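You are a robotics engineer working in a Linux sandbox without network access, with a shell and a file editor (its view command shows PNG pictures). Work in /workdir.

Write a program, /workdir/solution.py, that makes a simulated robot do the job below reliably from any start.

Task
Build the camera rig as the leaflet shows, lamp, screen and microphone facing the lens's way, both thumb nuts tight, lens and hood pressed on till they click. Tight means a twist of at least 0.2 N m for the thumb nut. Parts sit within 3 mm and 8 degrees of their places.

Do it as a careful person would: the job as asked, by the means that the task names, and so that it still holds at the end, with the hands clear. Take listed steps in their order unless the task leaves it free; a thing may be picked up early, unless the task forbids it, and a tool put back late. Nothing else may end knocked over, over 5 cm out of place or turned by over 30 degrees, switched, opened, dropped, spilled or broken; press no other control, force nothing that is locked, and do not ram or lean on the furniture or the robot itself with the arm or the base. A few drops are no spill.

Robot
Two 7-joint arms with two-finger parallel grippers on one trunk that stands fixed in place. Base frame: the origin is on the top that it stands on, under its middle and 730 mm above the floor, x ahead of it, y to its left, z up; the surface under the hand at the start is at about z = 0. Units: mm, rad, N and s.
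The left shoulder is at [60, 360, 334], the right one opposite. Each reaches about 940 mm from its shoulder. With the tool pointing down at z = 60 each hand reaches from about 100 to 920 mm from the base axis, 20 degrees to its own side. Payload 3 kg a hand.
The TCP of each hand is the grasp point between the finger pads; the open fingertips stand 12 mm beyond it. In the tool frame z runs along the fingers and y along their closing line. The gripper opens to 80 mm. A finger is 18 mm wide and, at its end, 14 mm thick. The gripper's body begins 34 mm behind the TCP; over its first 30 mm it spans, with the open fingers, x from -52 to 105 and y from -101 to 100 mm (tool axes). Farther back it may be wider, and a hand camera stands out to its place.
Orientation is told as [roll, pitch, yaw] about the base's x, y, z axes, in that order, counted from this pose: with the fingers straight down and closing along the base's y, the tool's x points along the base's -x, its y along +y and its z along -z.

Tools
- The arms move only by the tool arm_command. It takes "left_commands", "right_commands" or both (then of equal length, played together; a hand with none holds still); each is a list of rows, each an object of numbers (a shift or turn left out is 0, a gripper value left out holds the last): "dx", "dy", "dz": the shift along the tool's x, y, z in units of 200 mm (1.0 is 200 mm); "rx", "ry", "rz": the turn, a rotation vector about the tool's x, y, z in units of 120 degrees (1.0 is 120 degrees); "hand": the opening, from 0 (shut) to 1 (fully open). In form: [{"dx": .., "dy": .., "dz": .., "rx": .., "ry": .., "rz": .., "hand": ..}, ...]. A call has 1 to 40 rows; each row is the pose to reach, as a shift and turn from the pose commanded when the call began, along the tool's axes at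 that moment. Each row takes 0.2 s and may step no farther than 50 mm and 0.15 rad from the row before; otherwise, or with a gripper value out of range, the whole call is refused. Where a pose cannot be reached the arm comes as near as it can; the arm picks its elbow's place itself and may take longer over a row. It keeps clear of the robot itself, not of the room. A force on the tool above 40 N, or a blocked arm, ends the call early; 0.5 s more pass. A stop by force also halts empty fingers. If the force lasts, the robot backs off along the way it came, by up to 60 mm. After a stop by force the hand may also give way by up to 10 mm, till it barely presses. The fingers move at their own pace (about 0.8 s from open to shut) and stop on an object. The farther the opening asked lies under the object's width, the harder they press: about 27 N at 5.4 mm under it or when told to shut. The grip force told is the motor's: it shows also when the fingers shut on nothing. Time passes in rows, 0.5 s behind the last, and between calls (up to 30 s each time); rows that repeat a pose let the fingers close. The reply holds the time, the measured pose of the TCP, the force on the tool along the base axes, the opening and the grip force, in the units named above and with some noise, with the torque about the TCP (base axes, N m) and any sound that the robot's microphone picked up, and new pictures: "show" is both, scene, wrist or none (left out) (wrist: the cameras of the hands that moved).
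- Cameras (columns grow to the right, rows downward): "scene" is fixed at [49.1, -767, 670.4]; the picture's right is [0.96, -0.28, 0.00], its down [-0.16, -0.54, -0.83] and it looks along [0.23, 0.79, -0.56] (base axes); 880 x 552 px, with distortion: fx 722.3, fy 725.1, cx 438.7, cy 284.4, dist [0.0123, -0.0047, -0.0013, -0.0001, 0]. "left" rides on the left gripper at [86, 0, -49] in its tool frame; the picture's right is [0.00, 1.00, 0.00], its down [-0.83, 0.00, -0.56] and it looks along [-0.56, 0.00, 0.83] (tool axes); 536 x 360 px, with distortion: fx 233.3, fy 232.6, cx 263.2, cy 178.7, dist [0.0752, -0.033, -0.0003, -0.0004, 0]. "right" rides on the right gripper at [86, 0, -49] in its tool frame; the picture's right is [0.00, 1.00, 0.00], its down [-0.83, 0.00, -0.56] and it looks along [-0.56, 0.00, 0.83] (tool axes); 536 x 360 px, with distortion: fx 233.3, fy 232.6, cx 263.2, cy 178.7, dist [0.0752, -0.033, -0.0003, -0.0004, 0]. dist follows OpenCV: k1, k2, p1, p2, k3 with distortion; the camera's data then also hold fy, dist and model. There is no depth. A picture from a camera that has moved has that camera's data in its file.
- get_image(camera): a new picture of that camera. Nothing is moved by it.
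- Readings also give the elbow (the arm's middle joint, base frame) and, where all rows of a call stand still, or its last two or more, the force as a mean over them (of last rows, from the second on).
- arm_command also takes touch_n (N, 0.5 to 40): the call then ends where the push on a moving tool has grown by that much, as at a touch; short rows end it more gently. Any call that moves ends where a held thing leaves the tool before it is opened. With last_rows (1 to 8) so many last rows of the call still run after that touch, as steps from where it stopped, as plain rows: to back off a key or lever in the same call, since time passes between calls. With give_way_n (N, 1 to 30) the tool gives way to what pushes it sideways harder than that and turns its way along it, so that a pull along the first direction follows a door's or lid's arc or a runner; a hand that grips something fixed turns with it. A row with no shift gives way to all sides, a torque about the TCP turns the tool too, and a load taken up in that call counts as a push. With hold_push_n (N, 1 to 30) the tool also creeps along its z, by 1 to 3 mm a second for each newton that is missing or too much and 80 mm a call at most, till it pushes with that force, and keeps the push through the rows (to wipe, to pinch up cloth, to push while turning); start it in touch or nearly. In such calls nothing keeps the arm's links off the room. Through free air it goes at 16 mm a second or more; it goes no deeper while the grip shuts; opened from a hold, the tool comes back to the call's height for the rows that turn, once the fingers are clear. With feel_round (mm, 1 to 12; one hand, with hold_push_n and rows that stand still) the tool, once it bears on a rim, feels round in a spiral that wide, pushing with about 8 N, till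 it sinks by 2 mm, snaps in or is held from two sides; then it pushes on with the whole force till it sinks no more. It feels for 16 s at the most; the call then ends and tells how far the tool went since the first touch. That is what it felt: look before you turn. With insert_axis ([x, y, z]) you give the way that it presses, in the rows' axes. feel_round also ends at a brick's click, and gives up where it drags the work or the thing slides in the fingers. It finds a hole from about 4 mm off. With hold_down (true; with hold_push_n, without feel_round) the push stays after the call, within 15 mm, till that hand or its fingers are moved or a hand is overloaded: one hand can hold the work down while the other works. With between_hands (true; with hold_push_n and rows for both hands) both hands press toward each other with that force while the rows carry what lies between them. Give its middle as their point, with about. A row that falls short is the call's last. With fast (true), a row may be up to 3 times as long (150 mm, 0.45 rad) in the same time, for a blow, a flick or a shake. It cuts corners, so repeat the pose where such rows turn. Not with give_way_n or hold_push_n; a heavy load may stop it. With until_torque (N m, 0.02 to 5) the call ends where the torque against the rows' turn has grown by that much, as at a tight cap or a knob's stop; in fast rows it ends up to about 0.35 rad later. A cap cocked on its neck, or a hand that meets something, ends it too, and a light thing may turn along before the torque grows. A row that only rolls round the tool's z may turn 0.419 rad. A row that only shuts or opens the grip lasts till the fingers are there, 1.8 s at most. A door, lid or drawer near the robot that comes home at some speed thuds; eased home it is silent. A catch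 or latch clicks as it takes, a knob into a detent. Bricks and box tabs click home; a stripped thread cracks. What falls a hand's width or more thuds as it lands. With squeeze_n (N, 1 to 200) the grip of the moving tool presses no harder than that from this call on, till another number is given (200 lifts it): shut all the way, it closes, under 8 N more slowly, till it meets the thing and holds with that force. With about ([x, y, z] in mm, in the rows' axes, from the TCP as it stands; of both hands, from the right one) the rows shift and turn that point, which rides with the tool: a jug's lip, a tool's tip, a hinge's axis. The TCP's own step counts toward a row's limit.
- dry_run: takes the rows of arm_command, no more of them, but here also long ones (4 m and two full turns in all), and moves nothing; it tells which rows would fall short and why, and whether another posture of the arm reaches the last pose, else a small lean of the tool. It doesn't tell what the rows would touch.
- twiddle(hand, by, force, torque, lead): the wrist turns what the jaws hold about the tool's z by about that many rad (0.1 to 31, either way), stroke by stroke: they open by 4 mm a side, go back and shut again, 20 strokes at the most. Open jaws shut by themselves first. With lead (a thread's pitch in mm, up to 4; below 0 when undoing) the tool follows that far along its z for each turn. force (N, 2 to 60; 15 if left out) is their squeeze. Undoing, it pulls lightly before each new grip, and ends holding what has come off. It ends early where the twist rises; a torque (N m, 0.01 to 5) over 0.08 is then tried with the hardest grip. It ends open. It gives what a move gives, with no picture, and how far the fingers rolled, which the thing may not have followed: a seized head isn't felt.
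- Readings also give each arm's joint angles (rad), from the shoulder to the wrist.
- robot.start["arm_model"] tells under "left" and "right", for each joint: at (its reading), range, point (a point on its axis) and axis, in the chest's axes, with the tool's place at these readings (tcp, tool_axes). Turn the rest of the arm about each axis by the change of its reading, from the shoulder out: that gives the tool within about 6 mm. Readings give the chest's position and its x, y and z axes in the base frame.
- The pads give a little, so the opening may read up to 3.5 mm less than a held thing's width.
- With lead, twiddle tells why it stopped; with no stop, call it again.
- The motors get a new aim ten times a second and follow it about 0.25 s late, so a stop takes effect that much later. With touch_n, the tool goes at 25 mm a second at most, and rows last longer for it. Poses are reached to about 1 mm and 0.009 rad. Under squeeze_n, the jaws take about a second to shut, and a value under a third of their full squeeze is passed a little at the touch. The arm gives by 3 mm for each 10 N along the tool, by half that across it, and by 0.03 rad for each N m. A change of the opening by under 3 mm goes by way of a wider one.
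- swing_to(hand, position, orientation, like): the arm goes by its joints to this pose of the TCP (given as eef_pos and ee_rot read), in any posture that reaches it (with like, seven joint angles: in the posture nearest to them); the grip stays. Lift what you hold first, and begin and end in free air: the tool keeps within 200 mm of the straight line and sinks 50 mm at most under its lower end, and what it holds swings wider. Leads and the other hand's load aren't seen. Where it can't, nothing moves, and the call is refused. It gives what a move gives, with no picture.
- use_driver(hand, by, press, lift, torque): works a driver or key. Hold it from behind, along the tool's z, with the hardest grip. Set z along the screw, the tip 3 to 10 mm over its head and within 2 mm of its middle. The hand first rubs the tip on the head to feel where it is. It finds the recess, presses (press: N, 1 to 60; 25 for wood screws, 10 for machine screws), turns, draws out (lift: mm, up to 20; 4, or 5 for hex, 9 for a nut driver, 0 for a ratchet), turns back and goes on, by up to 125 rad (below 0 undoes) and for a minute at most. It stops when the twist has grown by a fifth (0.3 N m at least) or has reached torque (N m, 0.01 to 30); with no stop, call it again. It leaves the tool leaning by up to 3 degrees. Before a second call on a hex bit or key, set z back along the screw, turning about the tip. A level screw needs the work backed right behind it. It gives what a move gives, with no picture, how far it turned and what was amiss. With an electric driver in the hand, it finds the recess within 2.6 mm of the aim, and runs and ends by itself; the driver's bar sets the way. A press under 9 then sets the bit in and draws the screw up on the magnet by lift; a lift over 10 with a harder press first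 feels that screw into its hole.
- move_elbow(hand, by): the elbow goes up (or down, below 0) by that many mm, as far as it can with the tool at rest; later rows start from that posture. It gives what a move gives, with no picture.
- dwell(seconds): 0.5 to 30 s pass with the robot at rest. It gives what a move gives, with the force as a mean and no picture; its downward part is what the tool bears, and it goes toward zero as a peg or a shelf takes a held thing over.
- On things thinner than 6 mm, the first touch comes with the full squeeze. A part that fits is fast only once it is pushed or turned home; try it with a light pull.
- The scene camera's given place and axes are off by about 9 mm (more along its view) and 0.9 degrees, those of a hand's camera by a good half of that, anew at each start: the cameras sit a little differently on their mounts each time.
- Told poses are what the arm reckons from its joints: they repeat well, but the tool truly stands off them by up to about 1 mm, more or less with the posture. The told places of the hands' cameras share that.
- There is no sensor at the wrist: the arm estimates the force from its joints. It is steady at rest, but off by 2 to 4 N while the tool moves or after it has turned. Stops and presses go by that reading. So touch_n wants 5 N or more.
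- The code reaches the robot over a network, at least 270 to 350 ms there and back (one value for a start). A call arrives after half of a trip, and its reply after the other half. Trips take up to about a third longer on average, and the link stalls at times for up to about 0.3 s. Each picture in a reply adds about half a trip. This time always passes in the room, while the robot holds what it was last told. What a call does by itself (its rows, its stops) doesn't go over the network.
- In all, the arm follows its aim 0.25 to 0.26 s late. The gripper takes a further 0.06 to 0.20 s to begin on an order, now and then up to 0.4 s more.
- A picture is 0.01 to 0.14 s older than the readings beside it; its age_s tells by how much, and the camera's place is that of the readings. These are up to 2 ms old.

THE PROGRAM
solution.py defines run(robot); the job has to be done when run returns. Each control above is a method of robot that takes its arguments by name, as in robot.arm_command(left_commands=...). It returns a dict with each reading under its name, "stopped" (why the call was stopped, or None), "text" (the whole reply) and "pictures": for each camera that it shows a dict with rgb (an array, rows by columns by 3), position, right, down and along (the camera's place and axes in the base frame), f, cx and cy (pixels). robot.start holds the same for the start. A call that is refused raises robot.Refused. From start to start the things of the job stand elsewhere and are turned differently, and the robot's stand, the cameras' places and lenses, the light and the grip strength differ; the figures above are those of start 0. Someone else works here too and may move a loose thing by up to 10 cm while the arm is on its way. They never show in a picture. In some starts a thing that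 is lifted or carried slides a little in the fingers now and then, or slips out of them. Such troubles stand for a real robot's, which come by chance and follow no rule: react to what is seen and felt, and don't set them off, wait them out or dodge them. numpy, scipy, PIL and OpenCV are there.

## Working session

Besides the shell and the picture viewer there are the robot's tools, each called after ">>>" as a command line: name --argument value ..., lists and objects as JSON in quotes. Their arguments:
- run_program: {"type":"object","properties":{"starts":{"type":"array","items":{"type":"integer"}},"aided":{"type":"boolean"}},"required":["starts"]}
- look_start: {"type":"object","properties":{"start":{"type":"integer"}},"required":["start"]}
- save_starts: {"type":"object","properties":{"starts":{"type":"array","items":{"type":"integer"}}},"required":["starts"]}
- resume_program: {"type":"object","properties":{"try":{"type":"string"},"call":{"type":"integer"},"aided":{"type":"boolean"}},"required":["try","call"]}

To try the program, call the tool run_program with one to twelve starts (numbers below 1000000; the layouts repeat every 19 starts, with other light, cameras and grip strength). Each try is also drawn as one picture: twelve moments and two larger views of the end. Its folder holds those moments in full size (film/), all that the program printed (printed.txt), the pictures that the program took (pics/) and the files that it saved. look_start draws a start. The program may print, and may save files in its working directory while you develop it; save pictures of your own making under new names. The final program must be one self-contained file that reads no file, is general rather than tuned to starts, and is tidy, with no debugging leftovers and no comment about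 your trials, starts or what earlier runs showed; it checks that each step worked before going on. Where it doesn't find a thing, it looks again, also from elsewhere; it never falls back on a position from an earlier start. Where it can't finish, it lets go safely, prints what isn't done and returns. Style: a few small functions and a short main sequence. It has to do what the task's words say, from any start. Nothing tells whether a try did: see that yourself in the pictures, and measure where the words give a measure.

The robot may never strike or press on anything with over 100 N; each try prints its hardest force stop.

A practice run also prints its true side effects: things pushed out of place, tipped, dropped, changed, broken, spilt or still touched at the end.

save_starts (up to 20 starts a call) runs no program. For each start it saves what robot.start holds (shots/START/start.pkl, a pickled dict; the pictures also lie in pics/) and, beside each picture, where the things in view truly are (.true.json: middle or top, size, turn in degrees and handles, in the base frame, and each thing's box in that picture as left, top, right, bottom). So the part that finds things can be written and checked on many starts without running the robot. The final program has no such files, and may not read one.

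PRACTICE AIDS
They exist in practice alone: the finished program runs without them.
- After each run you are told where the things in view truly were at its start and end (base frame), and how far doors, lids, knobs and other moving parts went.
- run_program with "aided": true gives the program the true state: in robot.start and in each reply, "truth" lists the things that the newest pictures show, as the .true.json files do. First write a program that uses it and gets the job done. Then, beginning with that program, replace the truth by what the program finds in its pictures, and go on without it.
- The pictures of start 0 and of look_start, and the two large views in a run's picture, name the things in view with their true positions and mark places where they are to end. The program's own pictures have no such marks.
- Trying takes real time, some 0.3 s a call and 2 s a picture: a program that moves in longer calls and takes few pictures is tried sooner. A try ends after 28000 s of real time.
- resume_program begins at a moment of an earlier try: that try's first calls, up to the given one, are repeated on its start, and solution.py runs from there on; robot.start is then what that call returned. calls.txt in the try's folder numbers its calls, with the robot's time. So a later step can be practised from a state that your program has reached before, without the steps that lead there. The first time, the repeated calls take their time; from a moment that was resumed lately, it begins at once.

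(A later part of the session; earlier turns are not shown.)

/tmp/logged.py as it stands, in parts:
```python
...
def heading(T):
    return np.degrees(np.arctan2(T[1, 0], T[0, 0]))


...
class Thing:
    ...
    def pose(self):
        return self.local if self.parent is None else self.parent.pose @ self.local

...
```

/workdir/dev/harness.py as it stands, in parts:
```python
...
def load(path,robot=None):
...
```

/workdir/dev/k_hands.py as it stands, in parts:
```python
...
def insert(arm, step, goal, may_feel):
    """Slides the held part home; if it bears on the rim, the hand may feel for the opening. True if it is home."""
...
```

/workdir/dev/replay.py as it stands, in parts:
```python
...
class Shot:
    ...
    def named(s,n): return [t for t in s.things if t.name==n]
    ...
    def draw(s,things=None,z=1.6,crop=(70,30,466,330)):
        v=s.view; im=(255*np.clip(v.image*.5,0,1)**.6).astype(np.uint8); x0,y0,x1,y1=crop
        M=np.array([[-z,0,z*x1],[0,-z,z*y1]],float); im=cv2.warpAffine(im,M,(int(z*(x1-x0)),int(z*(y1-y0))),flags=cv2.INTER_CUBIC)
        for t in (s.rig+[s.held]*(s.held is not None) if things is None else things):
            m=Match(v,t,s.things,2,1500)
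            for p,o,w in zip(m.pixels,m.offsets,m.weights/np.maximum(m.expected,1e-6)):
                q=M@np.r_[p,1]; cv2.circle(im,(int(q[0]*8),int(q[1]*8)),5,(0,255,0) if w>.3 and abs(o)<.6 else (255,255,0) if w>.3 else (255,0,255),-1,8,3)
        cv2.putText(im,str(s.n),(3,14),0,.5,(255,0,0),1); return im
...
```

```bash
cd /workdir; cat > /tmp/b66.py <<'E'
import sys; sys.path.insert(0,'/workdir/dev')
from replay import *
for run in ('029_start66','026_start28','025_start47'):
  for f in sorted(glob.glob(f'/workdir/runs/{run}/ck_*explored.pkl')+glob.glob(f'/workdir/runs/{run}/ck_*_end.pkl')):
    b=load(f); p=b.named('battery')[0]; print(f[14:],p.pose[:3,3].round(1),round(heading(p.pose),1))
s=Shot('029_start66',213); p=s.named('battery')[0]; b=load(glob.glob('/workdir/runs/029_start66/ck_*_end.pkl')[0])
a=s.draw([p],2.2); p.local=b.named('battery')[0].local; c=s.draw([p],2.2)
cv2.imwrite('/workdir/v/a.png',np.hstack([a,c])[...,::-1])
E
python3 /tmp/b66.py; grep -A12 "askew battery" runs/026_start28/calls.log | cut -c1-150 | head -40; cat runs/026_start28/printed.txt
```

```text
029_start66/ck_0049_explored.pkl [673.8 190.2   0. ] -88.8
029_start66/ck_0215_end.pkl [673.7 191.4   0. ] -97.1
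026_start28/ck_0049_explored.pkl [672.8 190.3   0. ] -88.2
025_start47/ck_0049_explored.pkl [673.7 190.5   0. ] -88.6
025_start47/ck_0245_end.pkl [673.7 190.5   0. ] -88.6
      # ##### askew battery
      # ===== pick battery left w18 tilt -0 cost 1.1
196 t407 arm_command {'left_commands': 1} -> [340.3 -59.  186.6] F[-0.9  1.5 -2.1] M[ 0.06 -0.44 -0.12] o34.3 g0.2  
197 t410 swing_to {'hand': 'left', 'position': [640.6, 150.95, 469.15]} -> [640.7 152.3 470.4] F[-1.2  1.  -0.8] M[-0.34 -0.41  0.13] o34.3 g0.1  
198 t413 swing_to {'hand': 'left', 'position': [638.22, 361.31, 90.09]} -> [638.1 361.2  90.4] F[-2.   0.5 -2. ] M[ 0.07 -0.42  0.02] o34.3 g0.0  
199 t414 swing_to {'hand': 'left', 'position': [662.79, 274.39, 74.47]} -> [662.6 274.1  74.3] F[-1.3  1.1 -1.6] M[-0.07 -0.2   0.03] o34.3 g0.1  
200 t416 arm_command {'left_commands': 3} -> [672.5 195.2  66.2] F[-0.9  0.8 -2. ] M[-0.13 -0.24  0.03] o34.3 g0.1  
201 get_image {'camera': 'left'}
      # close-up battery [0.65, 0.59, 0.58] [-0.26  1.26 -6.13]
      # !!!!! the battery has moved
202 t418 arm_command {'left_commands': 5} -> [662.5 274.   74.1] F[-1.7 -0.5 -2.1] M[ 0.03 -0.43  0.1 ] o34.3 g0.1  
      # ##### askew battery
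      # ===== pick battery left w18 tilt -0 cost 1.6
203 t420 arm_command {'left_commands': 1} -> [662.6 273.9  74. ] F[-2.5 -0.1 -1.9] M[ 0.12 -0.51  0.05] o34.3 g0.1  
204 t422 swing_to {'hand': 'left', 'position': [672.35, 338.99, 80.47]} -> [672.5 339.5  80.2] F[-2.6 -1.2 -1.8] M[ 0.16 -0.61 -0.03] o34.3 g0.1  
205 t423 arm_command {'left_commands': 5} -> [674.  195.5  66.5] F[-2.   0.7 -2.7] M[ 0.03 -0.3   0.  ] o34.3 g0.1  
206 get_image {'camera': 'left'}
      # close-up battery [0.69, 0.62, 0.59] [-1.11  0.27 -3.98]
207 t426 arm_command {'left_commands': 5, 'touch_n': 9} -> [674.2 192.   43.2] F[-1.5 -0.9 -0.5] M[ 0.14 -0.2   0.09] o34.3 g0.1  
208 t427 arm_command {'left_commands': 1} -> [674.5 192.2  43.7] F[-0.6 -1.   0.6] M[ 0.17 -0.26  0.18] o18.3 g36.1  
      # opening 18.30 18
209 t430 arm_command {'left_commands': 11} -> [672.1 385.9  77. ] F[-1.7 -1.  -1.2] M[ 0.11 -0.35 -0.08] o17.6 g36.1  
210 t432 swing_to {'hand': 'left', 'position': [613.91, 260.24, 67.5]} -> [613.7 260.4  67.9] F[-0.2 -0.9 -2.2] M[ 0.33  0.05 -0.05] o3.5 g0.1  
      # !!!!! the battery is not where it was
the right arm does not get through; trying again
the battery has moved; trying again
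the battery is not where it was; trying again
The thumb nut holds fast, but was not felt to be home.
The thumb nut holds fast, but was not felt to be home.
the windscreen is not where it was; trying again
Traceback (most recent call last):
  File "solution.py", line 9, in run
    m_main.run(robot)
    ~~~~~~~~~~^^^^^^^
  File "/workdir/dev/m_main.py", line 92, in run
    persist(bench, carry_out, to_do[0])
    ~~~~~~~^^^^^^^^^^^^^^^^^^^^^^^^^^^^
  File "/workdir/dev/m_main.py", line 54, in persist
    return task(bench, *arguments)
  File "/workdir/dev/m_main.py", line 70, in carry_out
    stand_up(bench)
    ~~~~~~~~^^^^^^^
  File "/workdir/dev/l_steps.py", line 81, in stand_up
    turn_over(bench, fallen[0])
    ~~~~~~~~~^^^^^^^^^^^^^^^^^^
  File "/workdir/dev/l_steps.py", line 70, in turn_over
    return set_aside(bench, part, places)
  File "/workdir/dev/l_steps.py", line 59, in set_aside
    move_to(bench, part, targets(), depth)
    ~~~~~~~^^^^^^^^^^^^^^^^^^^^^^^^^^^^^^^
  File "/workdir/dev/l_steps.py", line 35, in move_to
    clear_way(bench, part, depth=depth)
    ~~~~~~~~~^^^^^^^^^^^^^^^^^^^^^^^^^^
  File "/workdir/dev/l_steps.py", line 17, in clear_way
    return tow_rig(bench, part, lambda pose: is_free(imagined(bench, pose, part), part))
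  File "/workdir/dev/l_steps.py", line 220, in tow_rig
    set_aside(bench, blocker)
    ~~~~~~~~~^^^^^^^^^^^^^^^^
  File "/workdir/dev/l_steps.py", line 59, in set_aside
    move_to(bench, part, targets(), depth)
    ~~~~~~~^^^^^^^^^^^^^^^^^^^^^^^^^^^^^^^
  File "/workdir/dev/l_steps.py", line 35, in move_to
    clear_way(bench, part, depth=depth)
    ~~~~~~~~~^^^^^^^^^^^^^^^^^^^^^^^^^^
  File "/workdir/dev/l_steps.py", line 17, in clear_way
    return tow_rig(bench, part, lambda pose: is_free(imagined(bench, pose, part), part))
  File "/workdir/dev/l_steps.py", line 220, in tow_rig
    set_aside(bench, blocker)
    ~~~~~~~~~^^^^^^^^^^^^^^^^
  File "/workdir/dev/l_steps.py", line 59, in set_aside
    move_to(bench, part, targets(), depth)
    ~~~~~~~^^^^^^^^^^^^^^^^^^^^^^^^^^^^^^^
  File "/workdir/dev/l_steps.py", line 35, in move_to
    clear_way(bench, part, depth=depth)
    ~~~~~~~~~^^^^^^^^^^^^^^^^^^^^^^^^^^
  File "/workdir/dev/l_steps.py", line 17, in clear_way
    return tow_rig(bench, part, lambda pose: is_free(imagined(bench, pose, part), part))
  File "/workdir/dev/l_steps.py", line 220, in tow_rig
    set_aside(bench, blocker)
    ~~~~~~~~~^^^^^^^^^^^^^^^^
  File "/workdir/dev/l_steps.py", line 59, in set_aside
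    move_to(bench, part, targets(), depth)
    ~~~~~~~^^^^^^^^^^^^^^^^^^^^^^^^^^^^^^^
  File "/workdir/dev/l_steps.py", line 35, in move_to
    clear_way(bench, part, depth=depth)
    ~~~~~~~~~^^^^^^^^^^^^^^^^^^^^^^^^^^
  File "/workdir/dev/l_steps.py", line 17, in clear_way
    return tow_rig(bench, part, lambda pose: is_free(imagined(bench, pose, part), part))
  File "/workdir/dev/l_steps.py", line 220, in tow_rig
    set_aside(bench, blocker)
    ~~~~~~~~~^^^^^^^^^^^^^^^^
  File "/workdir/dev/l_steps.py", line 59, in set_aside
    move_to(bench, part, targets(), depth)
    ~~~~~~~^^^^^^^^^^^^^^^^^^^^^^^^^^^^^^^
  File "/workdir/dev/l_steps.py", line 35, in move_to
    clear_way(bench, part, depth=depth)
    ~~~~~~~~~^^^^^^^^^^^^^^^^^^^^^^^^^^
  File "/workdir/dev/l_steps.py", line 17, in clear_way
    return tow_rig(bench, part, lambda pose: is_free(imagined(bench, pose, part), part))
  File "/workdir/dev/l_steps.py", line 220, in tow_rig
    set_aside(bench, blocker)
    ~~~~~~~~~^^^^^^^^^^^^^^^^
  File "/workdir/dev/l_steps.py", line 59, in set_aside
    move_to(bench, part, targets(), depth)
    ~~~~~~~^^^^^^^^^^^^^^^^^^^^^^^^^^^^^^^
  File "/workdir/dev/l_steps.py", line 35, in move_to
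    clear_way(bench, part, depth=depth)
    ~~~~~~~~~^^^^^^^^^^^^^^^^^^^^^^^^^^
  File "/workdir/dev/l_steps.py", line 17, in clear_way
    return tow_rig(bench, part, lambda pose: is_free(imagined(bench, pose, part), part))
  File "/workdir/dev/l_steps.py", line 220, in tow_rig
    set_aside(bench, blocker)
    ~~~~~~~~~^^^^^^^^^^^^^^^^
  File "/workdir/dev/l_steps.py", line 59, in set_aside
    move_to(bench, part, targets(), depth)
    ~~~~~~~^^^^^^^^^^^^^^^^^^^^^^^^^^^^^^^
  File "/workdir/dev/l_steps.py", line 35, in move_to
    clear_way(bench, part, depth=depth)
    ~~~~~~~~~^^^^^^^^^^^^^^^^^^^^^^^^^^
  File "/workdir/dev/l_steps.py", line 17, in clear_way
    return tow_rig(bench, part, lambda pose: is_free(imagined(bench, pose, part), part))
  File "/workdir/dev/l_steps.py", line 220, in tow_rig
    set_aside(bench, blocker)
    ~~~~~~~~~^^^^^^^^^^^^^^^^
  File "/workdir/dev/l_steps.py", line 59, in set_aside
    move_to(bench, part, targets(), depth)
    ~~~~~~~^^^^^^^^^^^^^^^^^^^^^^^^^^^^^^^
  File "/workdir/dev/l_steps.py", line 35, in move_to
    clear_way(bench, part, depth=depth)
    ~~~~~~~~~^^^^^^^^^^^^^^^^^^^^^^^^^^
  File "/workdir/dev/l_steps.py", line 17, in clear_way
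    return tow_rig(bench, part, lambda pose: is_free(imagined(bench, pose, part), part))
  File "/workdir/dev/l_steps.py", line 220, in tow_rig
    set_aside(bench, blocker)
    ~~~~~~~~~^^^^^^^^^^^^^^^^
  File "/workdir/dev/l_steps.py", line 59, in set_aside
    move_to(bench, part, targets(), depth)
    ~~~~~~~^^^^^^^^^^^^^^^^^^^^^^^^^^^^^^^
  File "/workdir/dev/l_steps.py", line 35, in move_to
    clear_way(bench, part, depth=depth)
    ~~~~~~~~~^^^^^^^^^^^^^^^^^^^^^^^^^^
  File "/workdir/dev/l_steps.py", line 17, in clear_way
    return tow_rig(bench, part, lambda pose: is_free(imagined(bench, pose, part), part))
  File "/workdir/dev/l_steps.py", line 220, in tow_rig
    set_aside(bench, blocker)
    ~~~~~~~~~^^^^^^^^^^^^^^^^
  File "/workdir/dev/l_steps.py", line 59, in set_aside
    move_to(bench, part, targets(), depth)
    ~~~~~~~^^^^^^^^^^^^^^^^^^^^^^^^^^^^^^^
  File "/workdir/dev/l_steps.py", line 35, in move_to
    clear_way(bench, part, depth=depth)
    ~~~~~~~~~^^^^^^^^^^^^^^^^^^^^^^^^^^
  File "/workdir/dev/l_steps.py", line 17, in clear_way
    return tow_rig(bench, part, lambda pose: is_free(imagined(bench, pose, part), part))
  File "/workdir/dev/l_steps.py", line 220, in tow_rig
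    set_aside(bench, blocker)
    ~~~~~~~~~^^^^^^^^^^^^^^^^
  File "/workdir/dev/l_steps.py", line 59, in set_aside
    move_to(bench, part, targets(), depth)
    ~~~~~~~^^^^^^^^^^^^^^^^^^^^^^^^^^^^^^^
  File "/workdir/dev/l_steps.py", line 35, in move_to
    clear_way(bench, part, depth=depth)
    ~~~~~~~~~^^^^^^^^^^^^^^^^^^^^^^^^^^
  File "/workdir/dev/l_steps.py", line 17, in clear_way
    return tow_rig(bench, part, lambda pose: is_free(imagined(bench, pose, part), part))
  File "/workdir/dev/l_steps.py", line 220, in tow_rig
    set_aside(bench, blocker)
    ~~~~~~~~~^^^^^^^^^^^^^^^^
  File "/workdir/dev/l_steps.py", line 59, in set_aside
    move_to(bench, part, targets(), depth)
    ~~~~~~~^^^^^^^^^^^^^^^^^^^^^^^^^^^^^^^
  File "/workdir/dev/l_steps.py", line 35, in move_to
    clear_way(bench, part, depth=depth)
    ~~~~~~~~~^^^^^^^^^^^^^^^^^^^^^^^^^^
  File "/workdir/dev/l_steps.py", line 17, in clear_way
    return tow_rig(bench, part, lambda pose: is_free(imagined(bench, pose, part), part))
  File "/workdir/dev/l_steps.py", line 220, in tow_rig
    set_aside(bench, blocker)
    ~~~~~~~~~^^^^^^^^^^^^^^^^
  File "/workdir/dev/l_steps.py", line 59, in set_aside
    move_to(bench, part, targets(), depth)
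    ~~~~~~~^^^^^^^^^^^^^^^^^^^^^^^^^^^^^^^
  File "/workdir/dev/l_steps.py", line 35, in move_to
    clear_way(bench, part, depth=depth)
    ~~~~~~~~~^^^^^^^^^^^^^^^^^^^^^^^^^^
  File "/workdir/dev/l_steps.py", line 17, in clear_way
    return tow_rig(bench, part, lambda pose: is_free(imagined(bench, pose, part), part))
  File "/workdir/dev/l_steps.py", line 220, in tow_rig
    set_aside(bench, blocker)
    ~~~~~~~~~^^^^^^^^^^^^^^^^
  File "/workdir/dev/l_steps.py", line 59, in set_aside
    move_to(bench, part, targets(), depth)
    ~~~~~~~^^^^^^^^^^^^^^^^^^^^^^^^^^^^^^^
  File "/workdir/dev/l_steps.py", line 35, in move_to
    clear_way(bench, part, depth=depth)
    ~~~~~~~~~^^^^^^^^^^^^^^^^^^^^^^^^^^
  File "/workdir/dev/l_steps.py", line 17, in clear_way
    return tow_rig(bench, part, lambda pose: is_free(imagined(bench, pose, part), part))
  File "/workdir/dev/l_steps.py", line 220, in tow_rig
    set_aside(bench, blocker)
    ~~~~~~~~~^^^^^^^^^^^^^^^^
  File "/workdir/dev/l_steps.py", line 59, in set_aside
    move_to(bench, part, targets(), depth)
    ~~~~~~~^^^^^^^^^^^^^^^^^^^^^^^^^^^^^^^
  File "/workdir/dev/l_steps.py", line 35, in move_to
    clear_way(bench, part, depth=depth)
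    ~~~~~~~~~^^^^^^^^^^^^^^^^^^^^^^^^^^
  File "/workdir/dev/l_steps.py", line 17, in clear_way
    return tow_rig(bench, part, lambda pose: is_free(imagined(bench, pose, part), part))
  File "/workdir/dev/l_steps.py", line 220, in tow_rig
    set_aside(bench, blocker)
    ~~~~~~~~~^^^^^^^^^^^^^^^^
  File "/workdir/dev/l_steps.py", line 59, in set_aside
    move_to(bench, part, targets(), depth)
    ~~~~~~~^^^^^^^^^^^^^^^^^^^^^^^^^^^^^^^
  File "/workdir/dev/l_steps.py", line 35, in move_to
    clear_way(bench, part, depth=depth)
    ~~~~~~~~~^^^^^^^^^^^^^^^^^^^^^^^^^^
  File "/workdir/dev/l_steps.py", line 17, in clear_way
    return tow_rig(bench, part, lambda pose: is_free(imagined(bench, pose, part), part))
  File "/workdir/dev/l_steps.py", line 220, in tow_rig
    set_aside(bench, blocker)
    ~~~~~~~~~^^^^^^^^^^^^^^^^
  File "/workdir/dev/l_steps.py", line 59, in set_aside
    move_to(bench, part, targets(), depth)
    ~~~~~~~^^^^^^^^^^^^^^^^^^^^^^^^^^^^^^^
  File "/workdir/dev/l_steps.py", line 35, in move_to
    clear_way(bench, part, depth=depth)
    ~~~~~~~~~^^^^^^^^^^^^^^^^^^^^^^^^^^
  File "/workdir/dev/l_steps.py", line 17, in clear_way
    return tow_rig(bench, part, lambda pose: is_free(imagined(bench, pose, part), part))
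  File "/workdir/dev/l_steps.py", line 220, in tow_rig
    set_aside(bench, blocker)
    ~~~~~~~~~^^^^^^^^^^^^^^^^
  File "/workdir/dev/l_steps.py", line 59, in set_aside
    move_to(bench, part, targets(), depth)
    ~~~~~~~^^^^^^^^^^^^^^^^^^^^^^^^^^^^^^^
  File "/workdir/dev/l_steps.py", line 35, in move_to
    clear_way(bench, part, depth=depth)
    ~~~~~~~~~^^^^^^^^^^^^^^^^^^^^^^^^^^
  File "/workdir/dev/l_steps.py", line 17, in clear_way
    return tow_rig(bench, part, lambda pose: is_free(imagined(bench, pose, part), part))
  File "/workdir/dev/l_steps.py", line 220, in tow_rig
    set_aside(bench, blocker)
    ~~~~~~~~~^^^^^^^^^^^^^^^^
  File "/workdir/dev/l_steps.py", line 59, in set_aside
    move_to(bench, part, targets(), depth)
    ~~~~~~~^^^^^^^^^^^^^^^^^^^^^^^^^^^^^^^
  File "/workdir/dev/l_steps.py", line 35, in move_to
    clear_way(bench, part, depth=depth)
    ~~~~~~~~~^^^^^^^^^^^^^^^^^^^^^^^^^^
  File "/workdir/dev/l_steps.py", line 17, in clear_way
    return tow_rig(bench, part, lambda pose: is_free(imagined(bench, pose, part), part))
  File "/workdir/dev/l_steps.py", line 220, in tow_rig
    set_aside(bench, blocker)
    ~~~~~~~~~^^^^^^^^^^^^^^^^
  File "/workdir/dev/l_steps.py", line 59, in set_aside
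    move_to(bench, part, targets(), depth)
    ~~~~~~~^^^^^^^^^^^^^^^^^^^^^^^^^^^^^^^
  File "/workdir/dev/l_steps.py", line 35, in move_to
    clear_way(bench, part, depth=depth)
    ~~~~~~~~~^^^^^^^^^^^^^^^^^^^^^^^^^^
  File "/workdir/dev/l_steps.py", line 17, in clear_way
    return tow_rig(bench, part, lambda pose: is_free(imagined(bench, pose, part), part))
  File "/workdir/dev/l_steps.py", line 220, in tow_rig
    set_aside(bench, blocker)
    ~~~~~~~~~^^^^^^^^^^^^^^^^
  File "/workdir/dev/l_steps.py", line 59, in set_aside
    move_to(bench, part, targets(), depth)
    ~~~~~~~^^^^^^^^^^^^^^^^^^^^^^^^^^^^^^^
  File "/workdir/dev/l_steps.py", line 35, in move_to
    clear_way(bench, part, depth=depth)
    ~~~~~~~~~^^^^^^^^^^^^^^^^^^^^^^^^^^
  File "/workdir/dev/l_steps.py", line 17, in clear_way
    return tow_rig(bench, part, lambda pose: is_free(imagined(bench, pose, part), part))
  File "/workdir/dev/l_steps.py", line 220, in tow_rig
    set_aside(bench, blocker)
    ~~~~~~~~~^^^^^^^^^^^^^^^^
  File "/workdir/dev/l_steps.py", line 59, in set_aside
    move_to(bench, part, targets(), depth)
    ~~~~~~~^^^^^^^^^^^^^^^^^^^^^^^^^^^^^^^
  File "/workdir/dev/l_steps.py", line 35, in move_to
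< truncated lines 292-2502 >
...workdir/dev/l_steps.py", line 35, in move_to
    clear_way(bench, part, depth=depth)
    ~~~~~~~~~^^^^^^^^^^^^^^^^^^^^^^^^^^
  File "/workdir/dev/l_steps.py", line 17, in clear_way
    return tow_rig(bench, part, lambda pose: is_free(imagined(bench, pose, part), part))
  File "/workdir/dev/l_steps.py", line 220, in tow_rig
    set_aside(bench, blocker)
    ~~~~~~~~~^^^^^^^^^^^^^^^^
  File "/workdir/dev/l_steps.py", line 59, in set_aside
    move_to(bench, part, targets(), depth)
    ~~~~~~~^^^^^^^^^^^^^^^^^^^^^^^^^^^^^^^
  File "/workdir/dev/l_steps.py", line 35, in move_to
    clear_way(bench, part, depth=depth)
    ~~~~~~~~~^^^^^^^^^^^^^^^^^^^^^^^^^^
  File "/workdir/dev/l_steps.py", line 17, in clear_way
    return tow_rig(bench, part, lambda pose: is_free(imagined(bench, pose, part), part))
  File "/workdir/dev/l_steps.py", line 220, in tow_rig
    set_aside(bench, blocker)
    ~~~~~~~~~^^^^^^^^^^^^^^^^
  File "/workdir/dev/l_steps.py", line 59, in set_aside
    move_to(bench, part, targets(), depth)
    ~~~~~~~^^^^^^^^^^^^^^^^^^^^^^^^^^^^^^^
  File "/workdir/dev/l_steps.py", line 35, in move_to
    clear_way(bench, part, depth=depth)
    ~~~~~~~~~^^^^^^^^^^^^^^^^^^^^^^^^^^
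  File "/workdir/dev/l_steps.py", line 17, in clear_way
    return tow_rig(bench, part, lambda pose: is_free(imagined(bench, pose, part), part))
  File "/workdir/dev/l_steps.py", line 220, in tow_rig
    set_aside(bench, blocker)
    ~~~~~~~~~^^^^^^^^^^^^^^^^
  File "/workdir/dev/l_steps.py", line 59, in set_aside
    move_to(bench, part, targets(), depth)
    ~~~~~~~^^^^^^^^^^^^^^^^^^^^^^^^^^^^^^^
  File "/workdir/dev/l_steps.py", line 35, in move_to
    clear_way(bench, part, depth=depth)
    ~~~~~~~~~^^^^^^^^^^^^^^^^^^^^^^^^^^
  File "/workdir/dev/l_steps.py", line 17, in clear_way
    return tow_rig(bench, part, lambda pose: is_free(imagined(bench, pose, part), part))
  File "/workdir/dev/l_steps.py", line 220, in tow_rig
    set_aside(bench, blocker)
    ~~~~~~~~~^^^^^^^^^^^^^^^^
  File "/workdir/dev/l_steps.py", line 59, in set_aside
    move_to(bench, part, targets(), depth)
    ~~~~~~~^^^^^^^^^^^^^^^^^^^^^^^^^^^^^^^
  File "/workdir/dev/l_steps.py", line 35, in move_to
    clear_way(bench, part, depth=depth)
    ~~~~~~~~~^^^^^^^^^^^^^^^^^^^^^^^^^^
  File "/workdir/dev/l_steps.py", line 17, in clear_way
    return tow_rig(bench, part, lambda pose: is_free(imagined(bench, pose, part), part))
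  File "/workdir/dev/l_steps.py", line 220, in tow_rig
    set_aside(bench, blocker)
    ~~~~~~~~~^^^^^^^^^^^^^^^^
  File "/workdir/dev/l_steps.py", line 59, in set_aside
    move_to(bench, part, targets(), depth)
    ~~~~~~~^^^^^^^^^^^^^^^^^^^^^^^^^^^^^^^
  File "/workdir/dev/l_steps.py", line 35, in move_to
    clear_way(bench, part, depth=depth)
    ~~~~~~~~~^^^^^^^^^^^^^^^^^^^^^^^^^^
  File "/workdir/dev/l_steps.py", line 17, in clear_way
    return tow_rig(bench, part, lambda pose: is_free(imagined(bench, pose, part), part))
  File "/workdir/dev/l_steps.py", line 220, in tow_rig
    set_aside(bench, blocker)
    ~~~~~~~~~^^^^^^^^^^^^^^^^
  File "/workdir/dev/l_steps.py", line 59, in set_aside
    move_to(bench, part, targets(), depth)
    ~~~~~~~^^^^^^^^^^^^^^^^^^^^^^^^^^^^^^^
  File "/workdir/dev/l_steps.py", line 35, in move_to
    clear_way(bench, part, depth=depth)
    ~~~~~~~~~^^^^^^^^^^^^^^^^^^^^^^^^^^
  File "/workdir/dev/l_steps.py", line 17, in clear_way
    return tow_rig(bench, part, lambda pose: is_free(imagined(bench, pose, part), part))
  File "/workdir/dev/l_steps.py", line 220, in tow_rig
    set_aside(bench, blocker)
    ~~~~~~~~~^^^^^^^^^^^^^^^^
  File "/workdir/dev/l_steps.py", line 59, in set_aside
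    move_to(bench, part, targets(), depth)
    ~~~~~~~^^^^^^^^^^^^^^^^^^^^^^^^^^^^^^^
  File "/workdir/dev/l_steps.py", line 35, in move_to
    clear_way(bench, part, depth=depth)
    ~~~~~~~~~^^^^^^^^^^^^^^^^^^^^^^^^^^
  File "/workdir/dev/l_steps.py", line 17, in clear_way
    return tow_rig(bench, part, lambda pose: is_free(imagined(bench, pose, part), part))
  File "/workdir/dev/l_steps.py", line 220, in tow_rig
    set_aside(bench, blocker)
    ~~~~~~~~~^^^^^^^^^^^^^^^^
  File "/workdir/dev/l_steps.py", line 59, in set_aside
    move_to(bench, part, targets(), depth)
    ~~~~~~~^^^^^^^^^^^^^^^^^^^^^^^^^^^^^^^
  File "/workdir/dev/l_steps.py", line 35, in move_to
    clear_way(bench, part, depth=depth)
    ~~~~~~~~~^^^^^^^^^^^^^^^^^^^^^^^^^^
  File "/workdir/dev/l_steps.py", line 17, in clear_way
    return tow_rig(bench, part, lambda pose: is_free(imagined(bench, pose, part), part))
  File "/workdir/dev/l_steps.py", line 220, in tow_rig
    set_aside(bench, blocker)
    ~~~~~~~~~^^^^^^^^^^^^^^^^
  File "/workdir/dev/l_steps.py", line 59, in set_aside
    move_to(bench, part, targets(), depth)
    ~~~~~~~^^^^^^^^^^^^^^^^^^^^^^^^^^^^^^^
  File "/workdir/dev/l_steps.py", line 35, in move_to
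    clear_way(bench, part, depth=depth)
    ~~~~~~~~~^^^^^^^^^^^^^^^^^^^^^^^^^^
  File "/workdir/dev/l_steps.py", line 17, in clear_way
    return tow_rig(bench, part, lambda pose: is_free(imagined(bench, pose, part), part))
  File "/workdir/dev/l_steps.py", line 220, in tow_rig
    set_aside(bench, blocker)
    ~~~~~~~~~^^^^^^^^^^^^^^^^
  File "/workdir/dev/l_steps.py", line 59, in set_aside
    move_to(bench, part, targets(), depth)
    ~~~~~~~^^^^^^^^^^^^^^^^^^^^^^^^^^^^^^^
  File "/workdir/dev/l_steps.py", line 35, in move_to
    clear_way(bench, part, depth=depth)
    ~~~~~~~~~^^^^^^^^^^^^^^^^^^^^^^^^^^
  File "/workdir/dev/l_steps.py", line 17, in clear_way
    return tow_rig(bench, part, lambda pose: is_free(imagined(bench, pose, part), part))
  File "/workdir/dev/l_steps.py", line 220, in tow_rig
    set_aside(bench, blocker)
    ~~~~~~~~~^^^^^^^^^^^^^^^^
  File "/workdir/dev/l_steps.py", line 59, in set_aside
    move_to(bench, part, targets(), depth)
    ~~~~~~~^^^^^^^^^^^^^^^^^^^^^^^^^^^^^^^
  File "/workdir/dev/l_steps.py", line 35, in move_to
    clear_way(bench, part, depth=depth)
    ~~~~~~~~~^^^^^^^^^^^^^^^^^^^^^^^^^^
  File "/workdir/dev/l_steps.py", line 17, in clear_way
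    return tow_rig(bench, part, lambda pose: is_free(imagined(bench, pose, part), part))
  File "/workdir/dev/l_steps.py", line 220, in tow_rig
    set_aside(bench, blocker)
    ~~~~~~~~~^^^^^^^^^^^^^^^^
  File "/workdir/dev/l_steps.py", line 59, in set_aside
    move_to(bench, part, targets(), depth)
    ~~~~~~~^^^^^^^^^^^^^^^^^^^^^^^^^^^^^^^
  File "/workdir/dev/l_steps.py", line 35, in move_to
    clear_way(bench, part, depth=depth)
    ~~~~~~~~~^^^^^^^^^^^^^^^^^^^^^^^^^^
  File "/workdir/dev/l_steps.py", line 17, in clear_way
    return tow_rig(bench, part, lambda pose: is_free(imagined(bench, pose, part), part))
  File "/workdir/dev/l_steps.py", line 220, in tow_rig
    set_aside(bench, blocker)
    ~~~~~~~~~^^^^^^^^^^^^^^^^
  File "/workdir/dev/l_steps.py", line 59, in set_aside
    move_to(bench, part, targets(), depth)
    ~~~~~~~^^^^^^^^^^^^^^^^^^^^^^^^^^^^^^^
  File "/workdir/dev/l_steps.py", line 35, in move_to
    clear_way(bench, part, depth=depth)
    ~~~~~~~~~^^^^^^^^^^^^^^^^^^^^^^^^^^
  File "/workdir/dev/l_steps.py", line 17, in clear_way
    return tow_rig(bench, part, lambda pose: is_free(imagined(bench, pose, part), part))
  File "/workdir/dev/l_steps.py", line 220, in tow_rig
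    set_aside(bench, blocker)
    ~~~~~~~~~^^^^^^^^^^^^^^^^
  File "/workdir/dev/l_steps.py", line 59, in set_aside
    move_to(bench, part, targets(), depth)
    ~~~~~~~^^^^^^^^^^^^^^^^^^^^^^^^^^^^^^^
  File "/workdir/dev/l_steps.py", line 35, in move_to
    clear_way(bench, part, depth=depth)
    ~~~~~~~~~^^^^^^^^^^^^^^^^^^^^^^^^^^
  File "/workdir/dev/l_steps.py", line 17, in clear_way
    return tow_rig(bench, part, lambda pose: is_free(imagined(bench, pose, part), part))
  File "/workdir/dev/l_steps.py", line 220, in tow_rig
    set_aside(bench, blocker)
    ~~~~~~~~~^^^^^^^^^^^^^^^^
  File "/workdir/dev/l_steps.py", line 59, in set_aside
    move_to(bench, part, targets(), depth)
    ~~~~~~~^^^^^^^^^^^^^^^^^^^^^^^^^^^^^^^
  File "/workdir/dev/l_steps.py", line 35, in move_to
    clear_way(bench, part, depth=depth)
    ~~~~~~~~~^^^^^^^^^^^^^^^^^^^^^^^^^^
  File "/workdir/dev/l_steps.py", line 17, in clear_way
    return tow_rig(bench, part, lambda pose: is_free(imagined(bench, pose, part), part))
  File "/workdir/dev/l_steps.py", line 220, in tow_rig
    set_aside(bench, blocker)
    ~~~~~~~~~^^^^^^^^^^^^^^^^
  File "/workdir/dev/l_steps.py", line 59, in set_aside
    move_to(bench, part, targets(), depth)
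    ~~~~~~~^^^^^^^^^^^^^^^^^^^^^^^^^^^^^^^
  File "/workdir/dev/l_steps.py", line 35, in move_to
    clear_way(bench, part, depth=depth)
    ~~~~~~~~~^^^^^^^^^^^^^^^^^^^^^^^^^^
  File "/workdir/dev/l_steps.py", line 17, in clear_way
    return tow_rig(bench, part, lambda pose: is_free(imagined(bench, pose, part), part))
  File "/workdir/dev/l_steps.py", line 220, in tow_rig
    set_aside(bench, blocker)
    ~~~~~~~~~^^^^^^^^^^^^^^^^
  File "/workdir/dev/l_steps.py", line 59, in set_aside
    move_to(bench, part, targets(), depth)
    ~~~~~~~^^^^^^^^^^^^^^^^^^^^^^^^^^^^^^^
  File "/workdir/dev/l_steps.py", line 35, in move_to
    clear_way(bench, part, depth=depth)
    ~~~~~~~~~^^^^^^^^^^^^^^^^^^^^^^^^^^
  File "/workdir/dev/l_steps.py", line 17, in clear_way
    return tow_rig(bench, part, lambda pose: is_free(imagined(bench, pose, part), part))
  File "/workdir/dev/l_steps.py", line 220, in tow_rig
    set_aside(bench, blocker)
    ~~~~~~~~~^^^^^^^^^^^^^^^^
  File "/workdir/dev/l_steps.py", line 59, in set_aside
    move_to(bench, part, targets(), depth)
    ~~~~~~~^^^^^^^^^^^^^^^^^^^^^^^^^^^^^^^
  File "/workdir/dev/l_steps.py", line 35, in move_to
    clear_way(bench, part, depth=depth)
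    ~~~~~~~~~^^^^^^^^^^^^^^^^^^^^^^^^^^
  File "/workdir/dev/l_steps.py", line 17, in clear_way
    return tow_rig(bench, part, lambda pose: is_free(imagined(bench, pose, part), part))
  File "/workdir/dev/l_steps.py", line 220, in tow_rig
    set_aside(bench, blocker)
    ~~~~~~~~~^^^^^^^^^^^^^^^^
  File "/workdir/dev/l_steps.py", line 59, in set_aside
    move_to(bench, part, targets(), depth)
    ~~~~~~~^^^^^^^^^^^^^^^^^^^^^^^^^^^^^^^
  File "/workdir/dev/l_steps.py", line 35, in move_to
    clear_way(bench, part, depth=depth)
    ~~~~~~~~~^^^^^^^^^^^^^^^^^^^^^^^^^^
  File "/workdir/dev/l_steps.py", line 17, in clear_way
    return tow_rig(bench, part, lambda pose: is_free(imagined(bench, pose, part), part))
  File "/workdir/dev/l_steps.py", line 220, in tow_rig
    set_aside(bench, blocker)
    ~~~~~~~~~^^^^^^^^^^^^^^^^
  File "/workdir/dev/l_steps.py", line 59, in set_aside
    move_to(bench, part, targets(), depth)
    ~~~~~~~^^^^^^^^^^^^^^^^^^^^^^^^^^^^^^^
  File "/workdir/dev/l_steps.py", line 35, in move_to
    clear_way(bench, part, depth=depth)
    ~~~~~~~~~^^^^^^^^^^^^^^^^^^^^^^^^^^
  File "/workdir/dev/l_steps.py", line 17, in clear_way
    return tow_rig(bench, part, lambda pose: is_free(imagined(bench, pose, part), part))
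  File "/workdir/dev/l_steps.py", line 220, in tow_rig
    set_aside(bench, blocker)
    ~~~~~~~~~^^^^^^^^^^^^^^^^
  File "/workdir/dev/l_steps.py", line 59, in set_aside
    move_to(bench, part, targets(), depth)
    ~~~~~~~^^^^^^^^^^^^^^^^^^^^^^^^^^^^^^^
  File "/workdir/dev/l_steps.py", line 35, in move_to
    clear_way(bench, part, depth=depth)
    ~~~~~~~~~^^^^^^^^^^^^^^^^^^^^^^^^^^
  File "/workdir/dev/l_steps.py", line 17, in clear_way
    return tow_rig(bench, part, lambda pose: is_free(imagined(bench, pose, part), part))
  File "/workdir/dev/l_steps.py", line 215, in tow_rig
    if stop and suits(poses[-1]):
                ~~~~~^^^^^^^^^^^
  File "/workdir/dev/l_steps.py", line 212, in <lambda>
    tests = [lambda pose: roomy(pose) and frees(pose), frees] if frees else [roomy]
                          ~~~~~^^^^^^
  File "/workdir/dev/l_steps.py", line 211, in <lambda>
    roomy = lambda pose: has_room(imagined(bench, pose))
                         ~~~~~~~~^^^^^^^^^^^^^^^^^^^^^^^
  File "/workdir/dev/l_steps.py", line 124, in has_room
    return all(any(places_for(trial, parts[0], step, holds(parts[0])[k::5], loose_parts(trial)) for k in range(5))
               for step, parts in built_in_thought(trial, steps) if step is steps[0] or step.name in TIGHT_SPOTS)
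  File "/workdir/dev/l_steps.py", line 124, in <genexpr>
    return all(any(places_for(trial, parts[0], step, holds(parts[0])[k::5], loose_parts(trial)) for k in range(5))
               ~~~^^^^^^^^^^^^^^^^^^^^^^^^^^^^^^^^^^^^^^^^^^^^^^^^^^^^^^^^^^^^^^^^^^^^^^^^^^^^^^^^^^^^^^^^^^^^^^^^
  File "/workdir/dev/l_steps.py", line 124, in <genexpr>
    return all(any(places_for(trial, parts[0], step, holds(parts[0])[k::5], loose_parts(trial)) for k in range(5))
                   ~~~~~~~~~~^^^^^^^^^^^^^^^^^^^^^^^^^^^^^^^^^^^^^^^^^^^^^^^^^^^^^^^^^^^^^^^^^^
  File "/workdir/dev/j_plan.py", line 240, in places_for
    return stops_at(bench, part, step.goal(bench) @ symmetries(part.name), options, 7, step.depth + 14, without)
  File "/workdir/dev/j_plan.py", line 211, in stops_at
    return [stop for arm in arms if stops for stop in reachable(arm, bench.obstacles(arm, [part, *without], parked=True), stops)]
                                                      ~~~~~~~~~^^^^^^^^^^^^^^^^^^^^^^^^^^^^^^^^^^^^^^^^^^^^^^^^^^^^^^^^^^^^^^^^^
  File "/workdir/dev/j_plan.py", line 167, in reachable
    q, cost = arm.postures(poses, obstacles, shape, -8)
              ~~~~~~~~~~~~^^^^^^^^^^^^^^^^^^^^^^^^^^^^^
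  File "/workdir/dev/d_motion.py", line 194, in postures
    room[ok] = obstacles.arm_room(self.chain, q[ok], shape)
               ~~~~~~~~~~~~~~~~~~^^^^^^^^^^^^^^^^^^^^^^^^^^
  File "/workdir/dev/d_motion.py", line 42, in arm_room
    return self.arm_rooms(chain, q, shape).min(1)
           ~~~~~~~~~~~~~~^^^^^^^^^^^^^^^^^
  File "/workdir/dev/d_motion.py", line 34, in arm_rooms
    gaps = [self.hand_room(T, shape), self.room(links[:, 3:, :3], links[0, 3:, 3]) - 12]
            ~~~~~~~~~~~~~~^^^^^^^^^^
  File "/workdir/dev/d_motion.py", line 29, in hand_room
    return self.room(apply(poses, shape[:, :3]), shape[:, 3])
           ~~~~~~~~~^^^^^^^^^^^^^^^^^^^^^^^^^^^^^^^^^^^^^^^^^
  File "/workdir/dev/d_motion.py", line 24, in room
    found = self.tree.query(centres[:, pick], distance_upper_bound=radii[pick].max() + FAR)[0]
            ~~~~~~~~~~~~~~~^^^^^^^^^^^^^^^^^^^^^^^^^^^^^^^^^^^^^^^^^^^^^^^^^^^^^^^^^^^^^^^^
  File "scipy/spatial/_ckdtree.pyx", line 829, in scipy.spatial._ckdtree.cKDTree.query
    return _wrapfunc(a, 'reshape', shape, order=order)
    return _wrapit(obj, method, *args, **kwds)
RecursionError: maximum recursion depth exceeded
```

View /workdir/v/a.png

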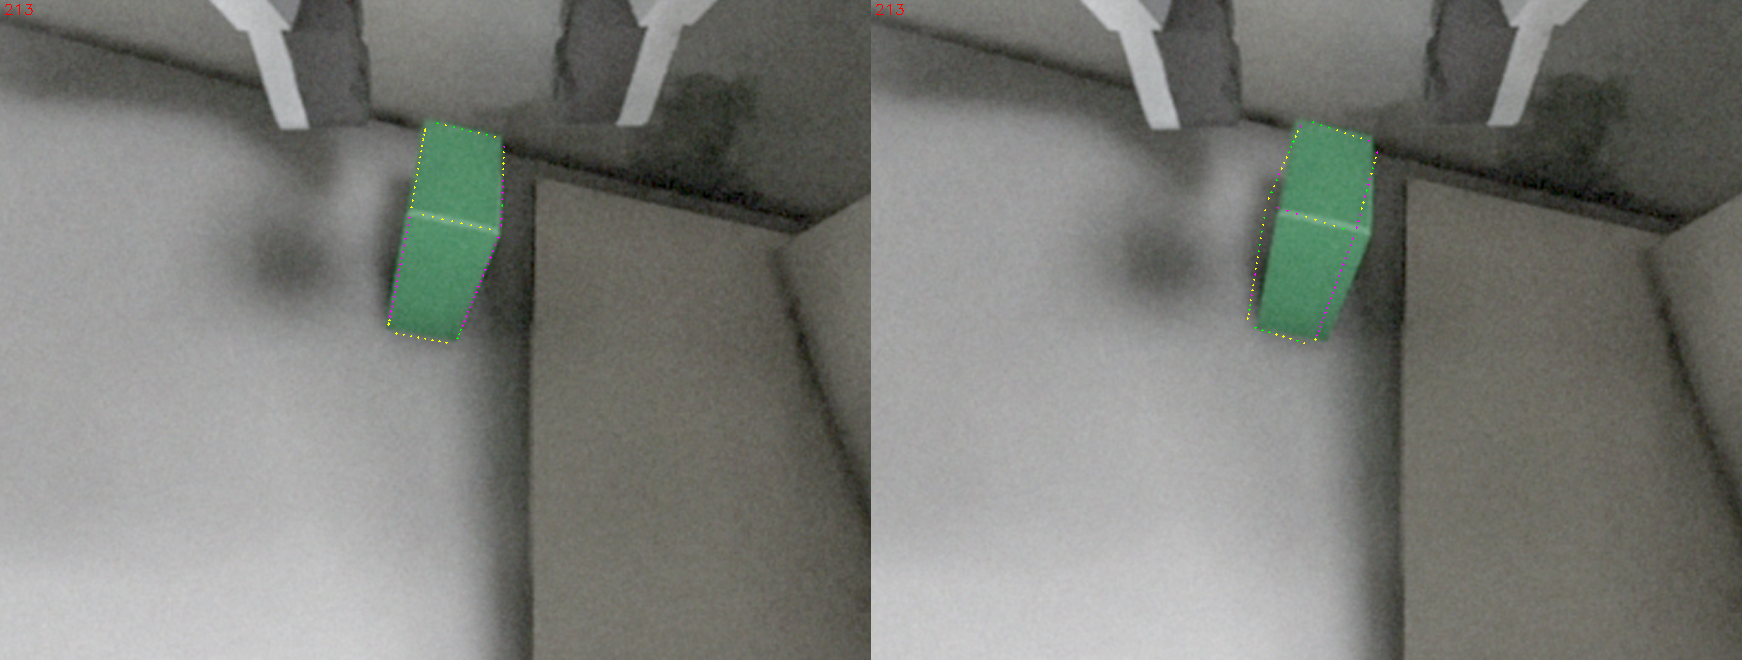

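```bash
cd /workdir; sed -n '/^class Match/,$p' dev/e_vision.py; sed -n '/^def settle(/,/^def /p;/^def colour_match/,/^def /p' dev/h_find.py
```

```text
class Match:
    """Where a picture shows the edges of a thing, looked for within reach pixels of where its pose puts them."""

    def __init__(self, view, thing, scene, reach, most=400):
        self.view, self.thing = view, thing
        eye = view.camera[:3, 3]
        points, tangent, shown, outline = facing_edges(thing.shape.edges, apply(inv(thing.pose), eye))
        world, tangent = apply(thing.pose, points), tangent @ thing.pose[:3, :3].T
        keep = np.flatnonzero(shown & view.mask[view.index(view.project(world))])
        keep = keep[np.unique(np.linspace(0, len(keep) - 1, min(most, len(keep))).astype(int))]
        rays = world[keep] - eye
        distance = np.linalg.norm(rays, axis=1)
        pixel, soft = distance / view.focal[0], (thing.shape.edges[keep, 12] * (thing.shape.edges[keep, 13] == 0))
        aside = unit(np.cross(tangent[keep], rays))
        t, colour, normal = trace(scene, eye, np.vstack([rays + aside * (np.sign(k) * 0.45 * soft + k * pixel)[:, None] for k in (0, 0.9, -0.9, 2.4, -2.4)]))
        t, colour, look = t.reshape(5, -1), colour.reshape(5, -1), shaded(colour, normal).reshape(5, -1, 3)
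        distinct = (colour[1] != colour[2]) | (np.linalg.norm(np.subtract(*normal.reshape(5, -1, 3)[1:3]), axis=1) > 0.5)
        good = distinct & ((1 - t[0]) * distance < 1 + 3 * soft) & ((1 - t[1:3].min(0)) * distance < 12)
        self.blur = np.hypot(0.5, (0.12 + np.where(outline[keep], 0.05, 0.4) * soft) / pixel)[good]
        self.index = keep[good]
        self.points, self.step, self.unsure = points[self.index], (look[1] - look[2])[good], np.isin(colour[1:3, good], UNSURE).any(0)
        narrow = (colour[1:3] != colour[3:]).any(0)[good]
        self.expected = np.clip(np.linalg.norm(self.step, axis=1) / 0.3, 0.3, 1) * np.where(narrow, 0.2, 1)
        self.pixels = view.project(world[self.index])
        along = unit(view.project(world[self.index] + 0.2 * tangent[self.index]) - self.pixels)
        self.normals = along[:, ::-1] * [-1, 1]
        self.normals *= np.sign(((view.project((world[keep] + 0.2 * aside)[good]) - self.pixels) * self.normals).sum(1))[:, None]
        self.offsets, self.weights = self.search(along, reach) if good.any() else np.zeros((2, 0))
        self.targets = (self.pixels * self.normals).sum(1) + self.offsets

    def search(self, along, reach):
        s = np.arange(-2 * int(reach) - 6, 2 * int(reach) + 7) / 2
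        line = self.pixels[:, None] + s[:, None] * self.normals[:, None]
        profile = sum(self.view.sample(line + k * along[:, None]) for k in (-1, 0, 1)) / 3
        slope = 2 * ndimage.gaussian_filter1d(profile, 1.3, axis=1, order=1)
        strength = np.linalg.norm(slope, axis=2)
        agree = (unit(slope @ MOSTLY_HUE) * unit(self.step @ MOSTLY_HUE)[:, None]).sum(2)
        sure = (~self.unsure * np.clip(np.linalg.norm(self.step, axis=1) / 0.12, 0, 1))[:, None]
        clarity = strength ** 2 / (strength ** 2 + 0.04 ** 2) * (1 - sure * (1 - np.clip(agree + 0.2, 0, 1)))
        peak = (strength >= np.roll(strength, 1, 1)) & (strength > np.roll(strength, -1, 1)) & (np.abs(s) <= reach)
        k = (peak * clarity * strength ** 0.3 * np.exp(-(s / reach) ** 2)).argmax(1).clip(1, len(s) - 2)
        n, self.peaks = np.arange(len(k)), peak * clarity * (self.expected * 0.5 / self.blur)[:, None]
        before, at, after = strength[n, k - 1], strength[n, k], strength[n, k + 1]
        fine = np.clip((before - after) / np.minimum(2 * (before - 2 * at + after), -1e-9), -0.5, 0.5)
        return s[k] + fine / 2, clarity[n, k] * peak[n, k] * self.expected

    def linear(self):
        """The points, how far (pixels) each is from its edge, and the change of that for a shift of the point."""
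        camera, world = self.view.camera, apply(self.thing.pose, self.points)
        c = apply(inv(camera), world)
        level = (self.view.pixels(c + np.vstack([0 * X, 0.01 * np.eye(3)])[:, None]) * self.normals).sum(2)
        return world, self.targets - level[0], (level[1:] - level[0]).T / 0.01 @ camera[:3, :3].T

    def support(self):
        """How much of the expected edge is there, and how much is expected."""
        return (self.weights * np.exp(-0.5 * (self.linear()[1] / (0.5 + self.blur)) ** 2)).sum(), self.expected.sum()

    def agreement(self, pivot, steps, width):
        """For each of many small steps about a pivot, how much edge lies within about width pixels of the points."""
        world, _, gradient = self.linear()
        bump = np.exp(-0.5 * (np.arange(-8 * width, 8 * width + 1) / (2 * width)) ** 2)
        field = np.minimum(ndimage.convolve1d(self.peaks, bump, axis=1, mode='constant'), self.peaks.max(1, keepdims=True))
        at = np.rint(2 * twist_rows(world, gradient, pivot) @ steps.T).astype(int) + field.shape[1] // 2
        return np.take_along_axis(field, at.clip(0, field.shape[1] - 1), 1).sum(0)


def twist_rows(world, gradient, pivot):
    R = pivot[:3, :3]
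    return np.c_[gradient @ R, np.radians(np.cross(world - pivot[:3, 3], gradient) @ R)]


class Leeway:
    """How far (mm and degrees, about a pivot in its own frame) a thing, camera mount or view may stray from an anchor."""

    def __init__(self, item, spread, pivot=np.eye(4), anchor=None):
        self.item, self.spread, self.pivot = item, np.array(spread) + 1e-6, pivot
        self.anchor = item.local if anchor is None else anchor

    def strayed(self):
        return gap(self.anchor @ self.pivot, self.item.local @ self.pivot)

    def step(self, v):
        self.item.local = self.item.local @ self.pivot @ nudge(v) @ inv(self.pivot)


def on_table(thing, spread=LYING_FREE):
    spins = thing.name in ROUND and abs(thing.pose[2, 2]) > 0.99
    return Leeway(thing, np.multiply(spread, [1, 1, 1, 1, 1, not spins]), inv(thing.pose) @ frame(thing.centre))


def adjust(matches, leeways, scale, rounds=3):
    """Uses the leeways to make the matched edges fall into place. Returns the spreads that remain."""
    column = {leeway.item: 6 * i for i, leeway in enumerate(leeways)}
    spread = np.concatenate([leeway.spread for leeway in leeways])
    for _ in range(rounds):
        H, b = np.diag(spread ** -2.0), -np.concatenate([leeway.strayed() for leeway in leeways]) / spread ** 2
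        for match in matches:
            world, miss, gradient = match.linear()
            weight = match.weights / (1 + miss ** 2 / (scale ** 2 + match.blur ** 2)) ** 2 / match.blur ** 2 / (1 + match.weights.sum() / 25)
            things, cameras = ([k for k in keys if k in column] for keys in (match.thing.lineage(), (match.view.mount, match.view)))
            J = np.hstack([twist_rows(world, gradient, k.pose @ leeways[column[k] // 6].pivot) for k in things]
                          + [-twist_rows(world, gradient, match.view.camera) for _ in cameras])
            at = np.concatenate([column[k] + np.arange(6) for k in things + cameras])
            H[np.ix_(at, at)] += J.T @ (J * weight[:, None])
            b[at] += J.T @ (miss * weight)
        covariance = np.linalg.inv(H)
        for leeway, step in zip(leeways, (covariance @ b).reshape(-1, 6)):
            leeway.step(step)
    return np.sqrt(np.diag(covariance)).reshape(-1, 6)


def matches_of(things, views, others, reach, most):
    scene = things + [other for other in others if other not in things]
    matches = [Match(view, thing, scene, reach, most) for thing in things for view in views if view.may_show(thing)]
    return [match for match in matches if len(match.index)]


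def hunt(leeway, things, views, others, spread, reach=26):
    """Tries steps of about spread all round, and takes the one that puts most edges of the things onto edges of the views."""
    matches, best = matches_of(things, views, others, reach, 250), np.zeros(6)
    for share, width in ((1, 2), (0.25, 1)) if matches else ():
        steps = best + share * np.array(spread) * RNG.normal(size=(2500, 6)) * span(0, 1, 1 / 2499)[:, None] ** 0.2
        score = sum(match.agreement(leeway.item.pose @ leeway.pivot, steps, width) for match in matches)
        best = steps[np.argmax(score * (1 - 0.012 * ((steps / (np.array(spread) + 1e-6)) ** 2).sum(1)))]
    leeway.step(best)


def fit(leeways, views, others, reaches=(5, 3, 2), most=400, unseen=0):
    """Draws things onto their edges in the views. Returns for each the share of its edges that is then borne out, or unseen if none show."""
    things = [leeway.item for leeway in leeways if isinstance(leeway.item, Thing)]
    for reach in reaches:
        matches = matches_of(things, views, others, reach, most)
        adjust(matches, leeways, 0.4 * reach)
    sums = np.array([sum((np.array(m.support()) for m in matches if m.thing is thing), np.zeros(2)) for thing in things])
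    return (sums[:, 0] + 5 * unseen) / (sums[:, 1] + 5)
def colour_match(thing, views, others):
    """How well each colour of a thing is borne out where the views should show it."""
    skin = thing.shape.skin[thing.shape.skin[:, 6] != UNSURE[1]]
    skin = np.vstack([skin[skin[:, 6] == c][::1 + (skin[:, 6] == c).sum() // 120] for c in np.unique(skin[:, 6])])
    world, normals, colours = apply(thing.pose, skin[:, :3]), skin[:, 3:6] @ thing.pose[:3, :3].T, skin[:, 6].astype(int)
    total, count = np.zeros((2, len(COLOURS)))
    for view in views:
        eye, at = view.camera[:3, 3], view.index(view.project(world))
        t, first, _ = trace([thing, *others], eye, world - eye)
        shown = view.mask[at] & (t > 0.995) & (first == colours) & ((unit(eye - world) * normals).sum(1) > 0.2)
        total += np.bincount(colours, shown * likeness(view.tones[at], tones(shaded(colours, normals))), len(total))
        count += np.bincount(colours, shown, len(total))
    weight = np.minimum(count, 60) ** 0.5
    return (weight * total / (count + 1e-6)).sum() / (weight.sum() + 1e-6)


def showing(views, thing, most=7):
def settle(thing, views, others, reaches=(5, 3, 2), most=120, doubt=0):
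    """Fits a roughly placed thing, also turned in ways that look alike (with some doubt), and returns how well it is then borne out."""
    views, others, tried = showing(views, thing), [other for other in others if other is not thing], []
    start, lies = thing.pose, thing.pose[2, 2] < 0.98
    pivot = thing.centre if lies or thing.name == 'microphone' else start[:3, 3]
    for yaw in (0, 180) if lies else LOOKALIKES.get(thing.name, (0,)):
        thing.local = swivelled(start, pivot, yaw)
        support = fit([on_table(thing)], views, others, reaches, most)[0]
        tried.append((support + 0.6 * colour_match(thing, views, others) - doubt * bool(yaw), thing.local))
    belief, thing.local = max(tried, key=lambda t: t[0])
    return belief


def find(name, shape, rest, votes, views, others):
```

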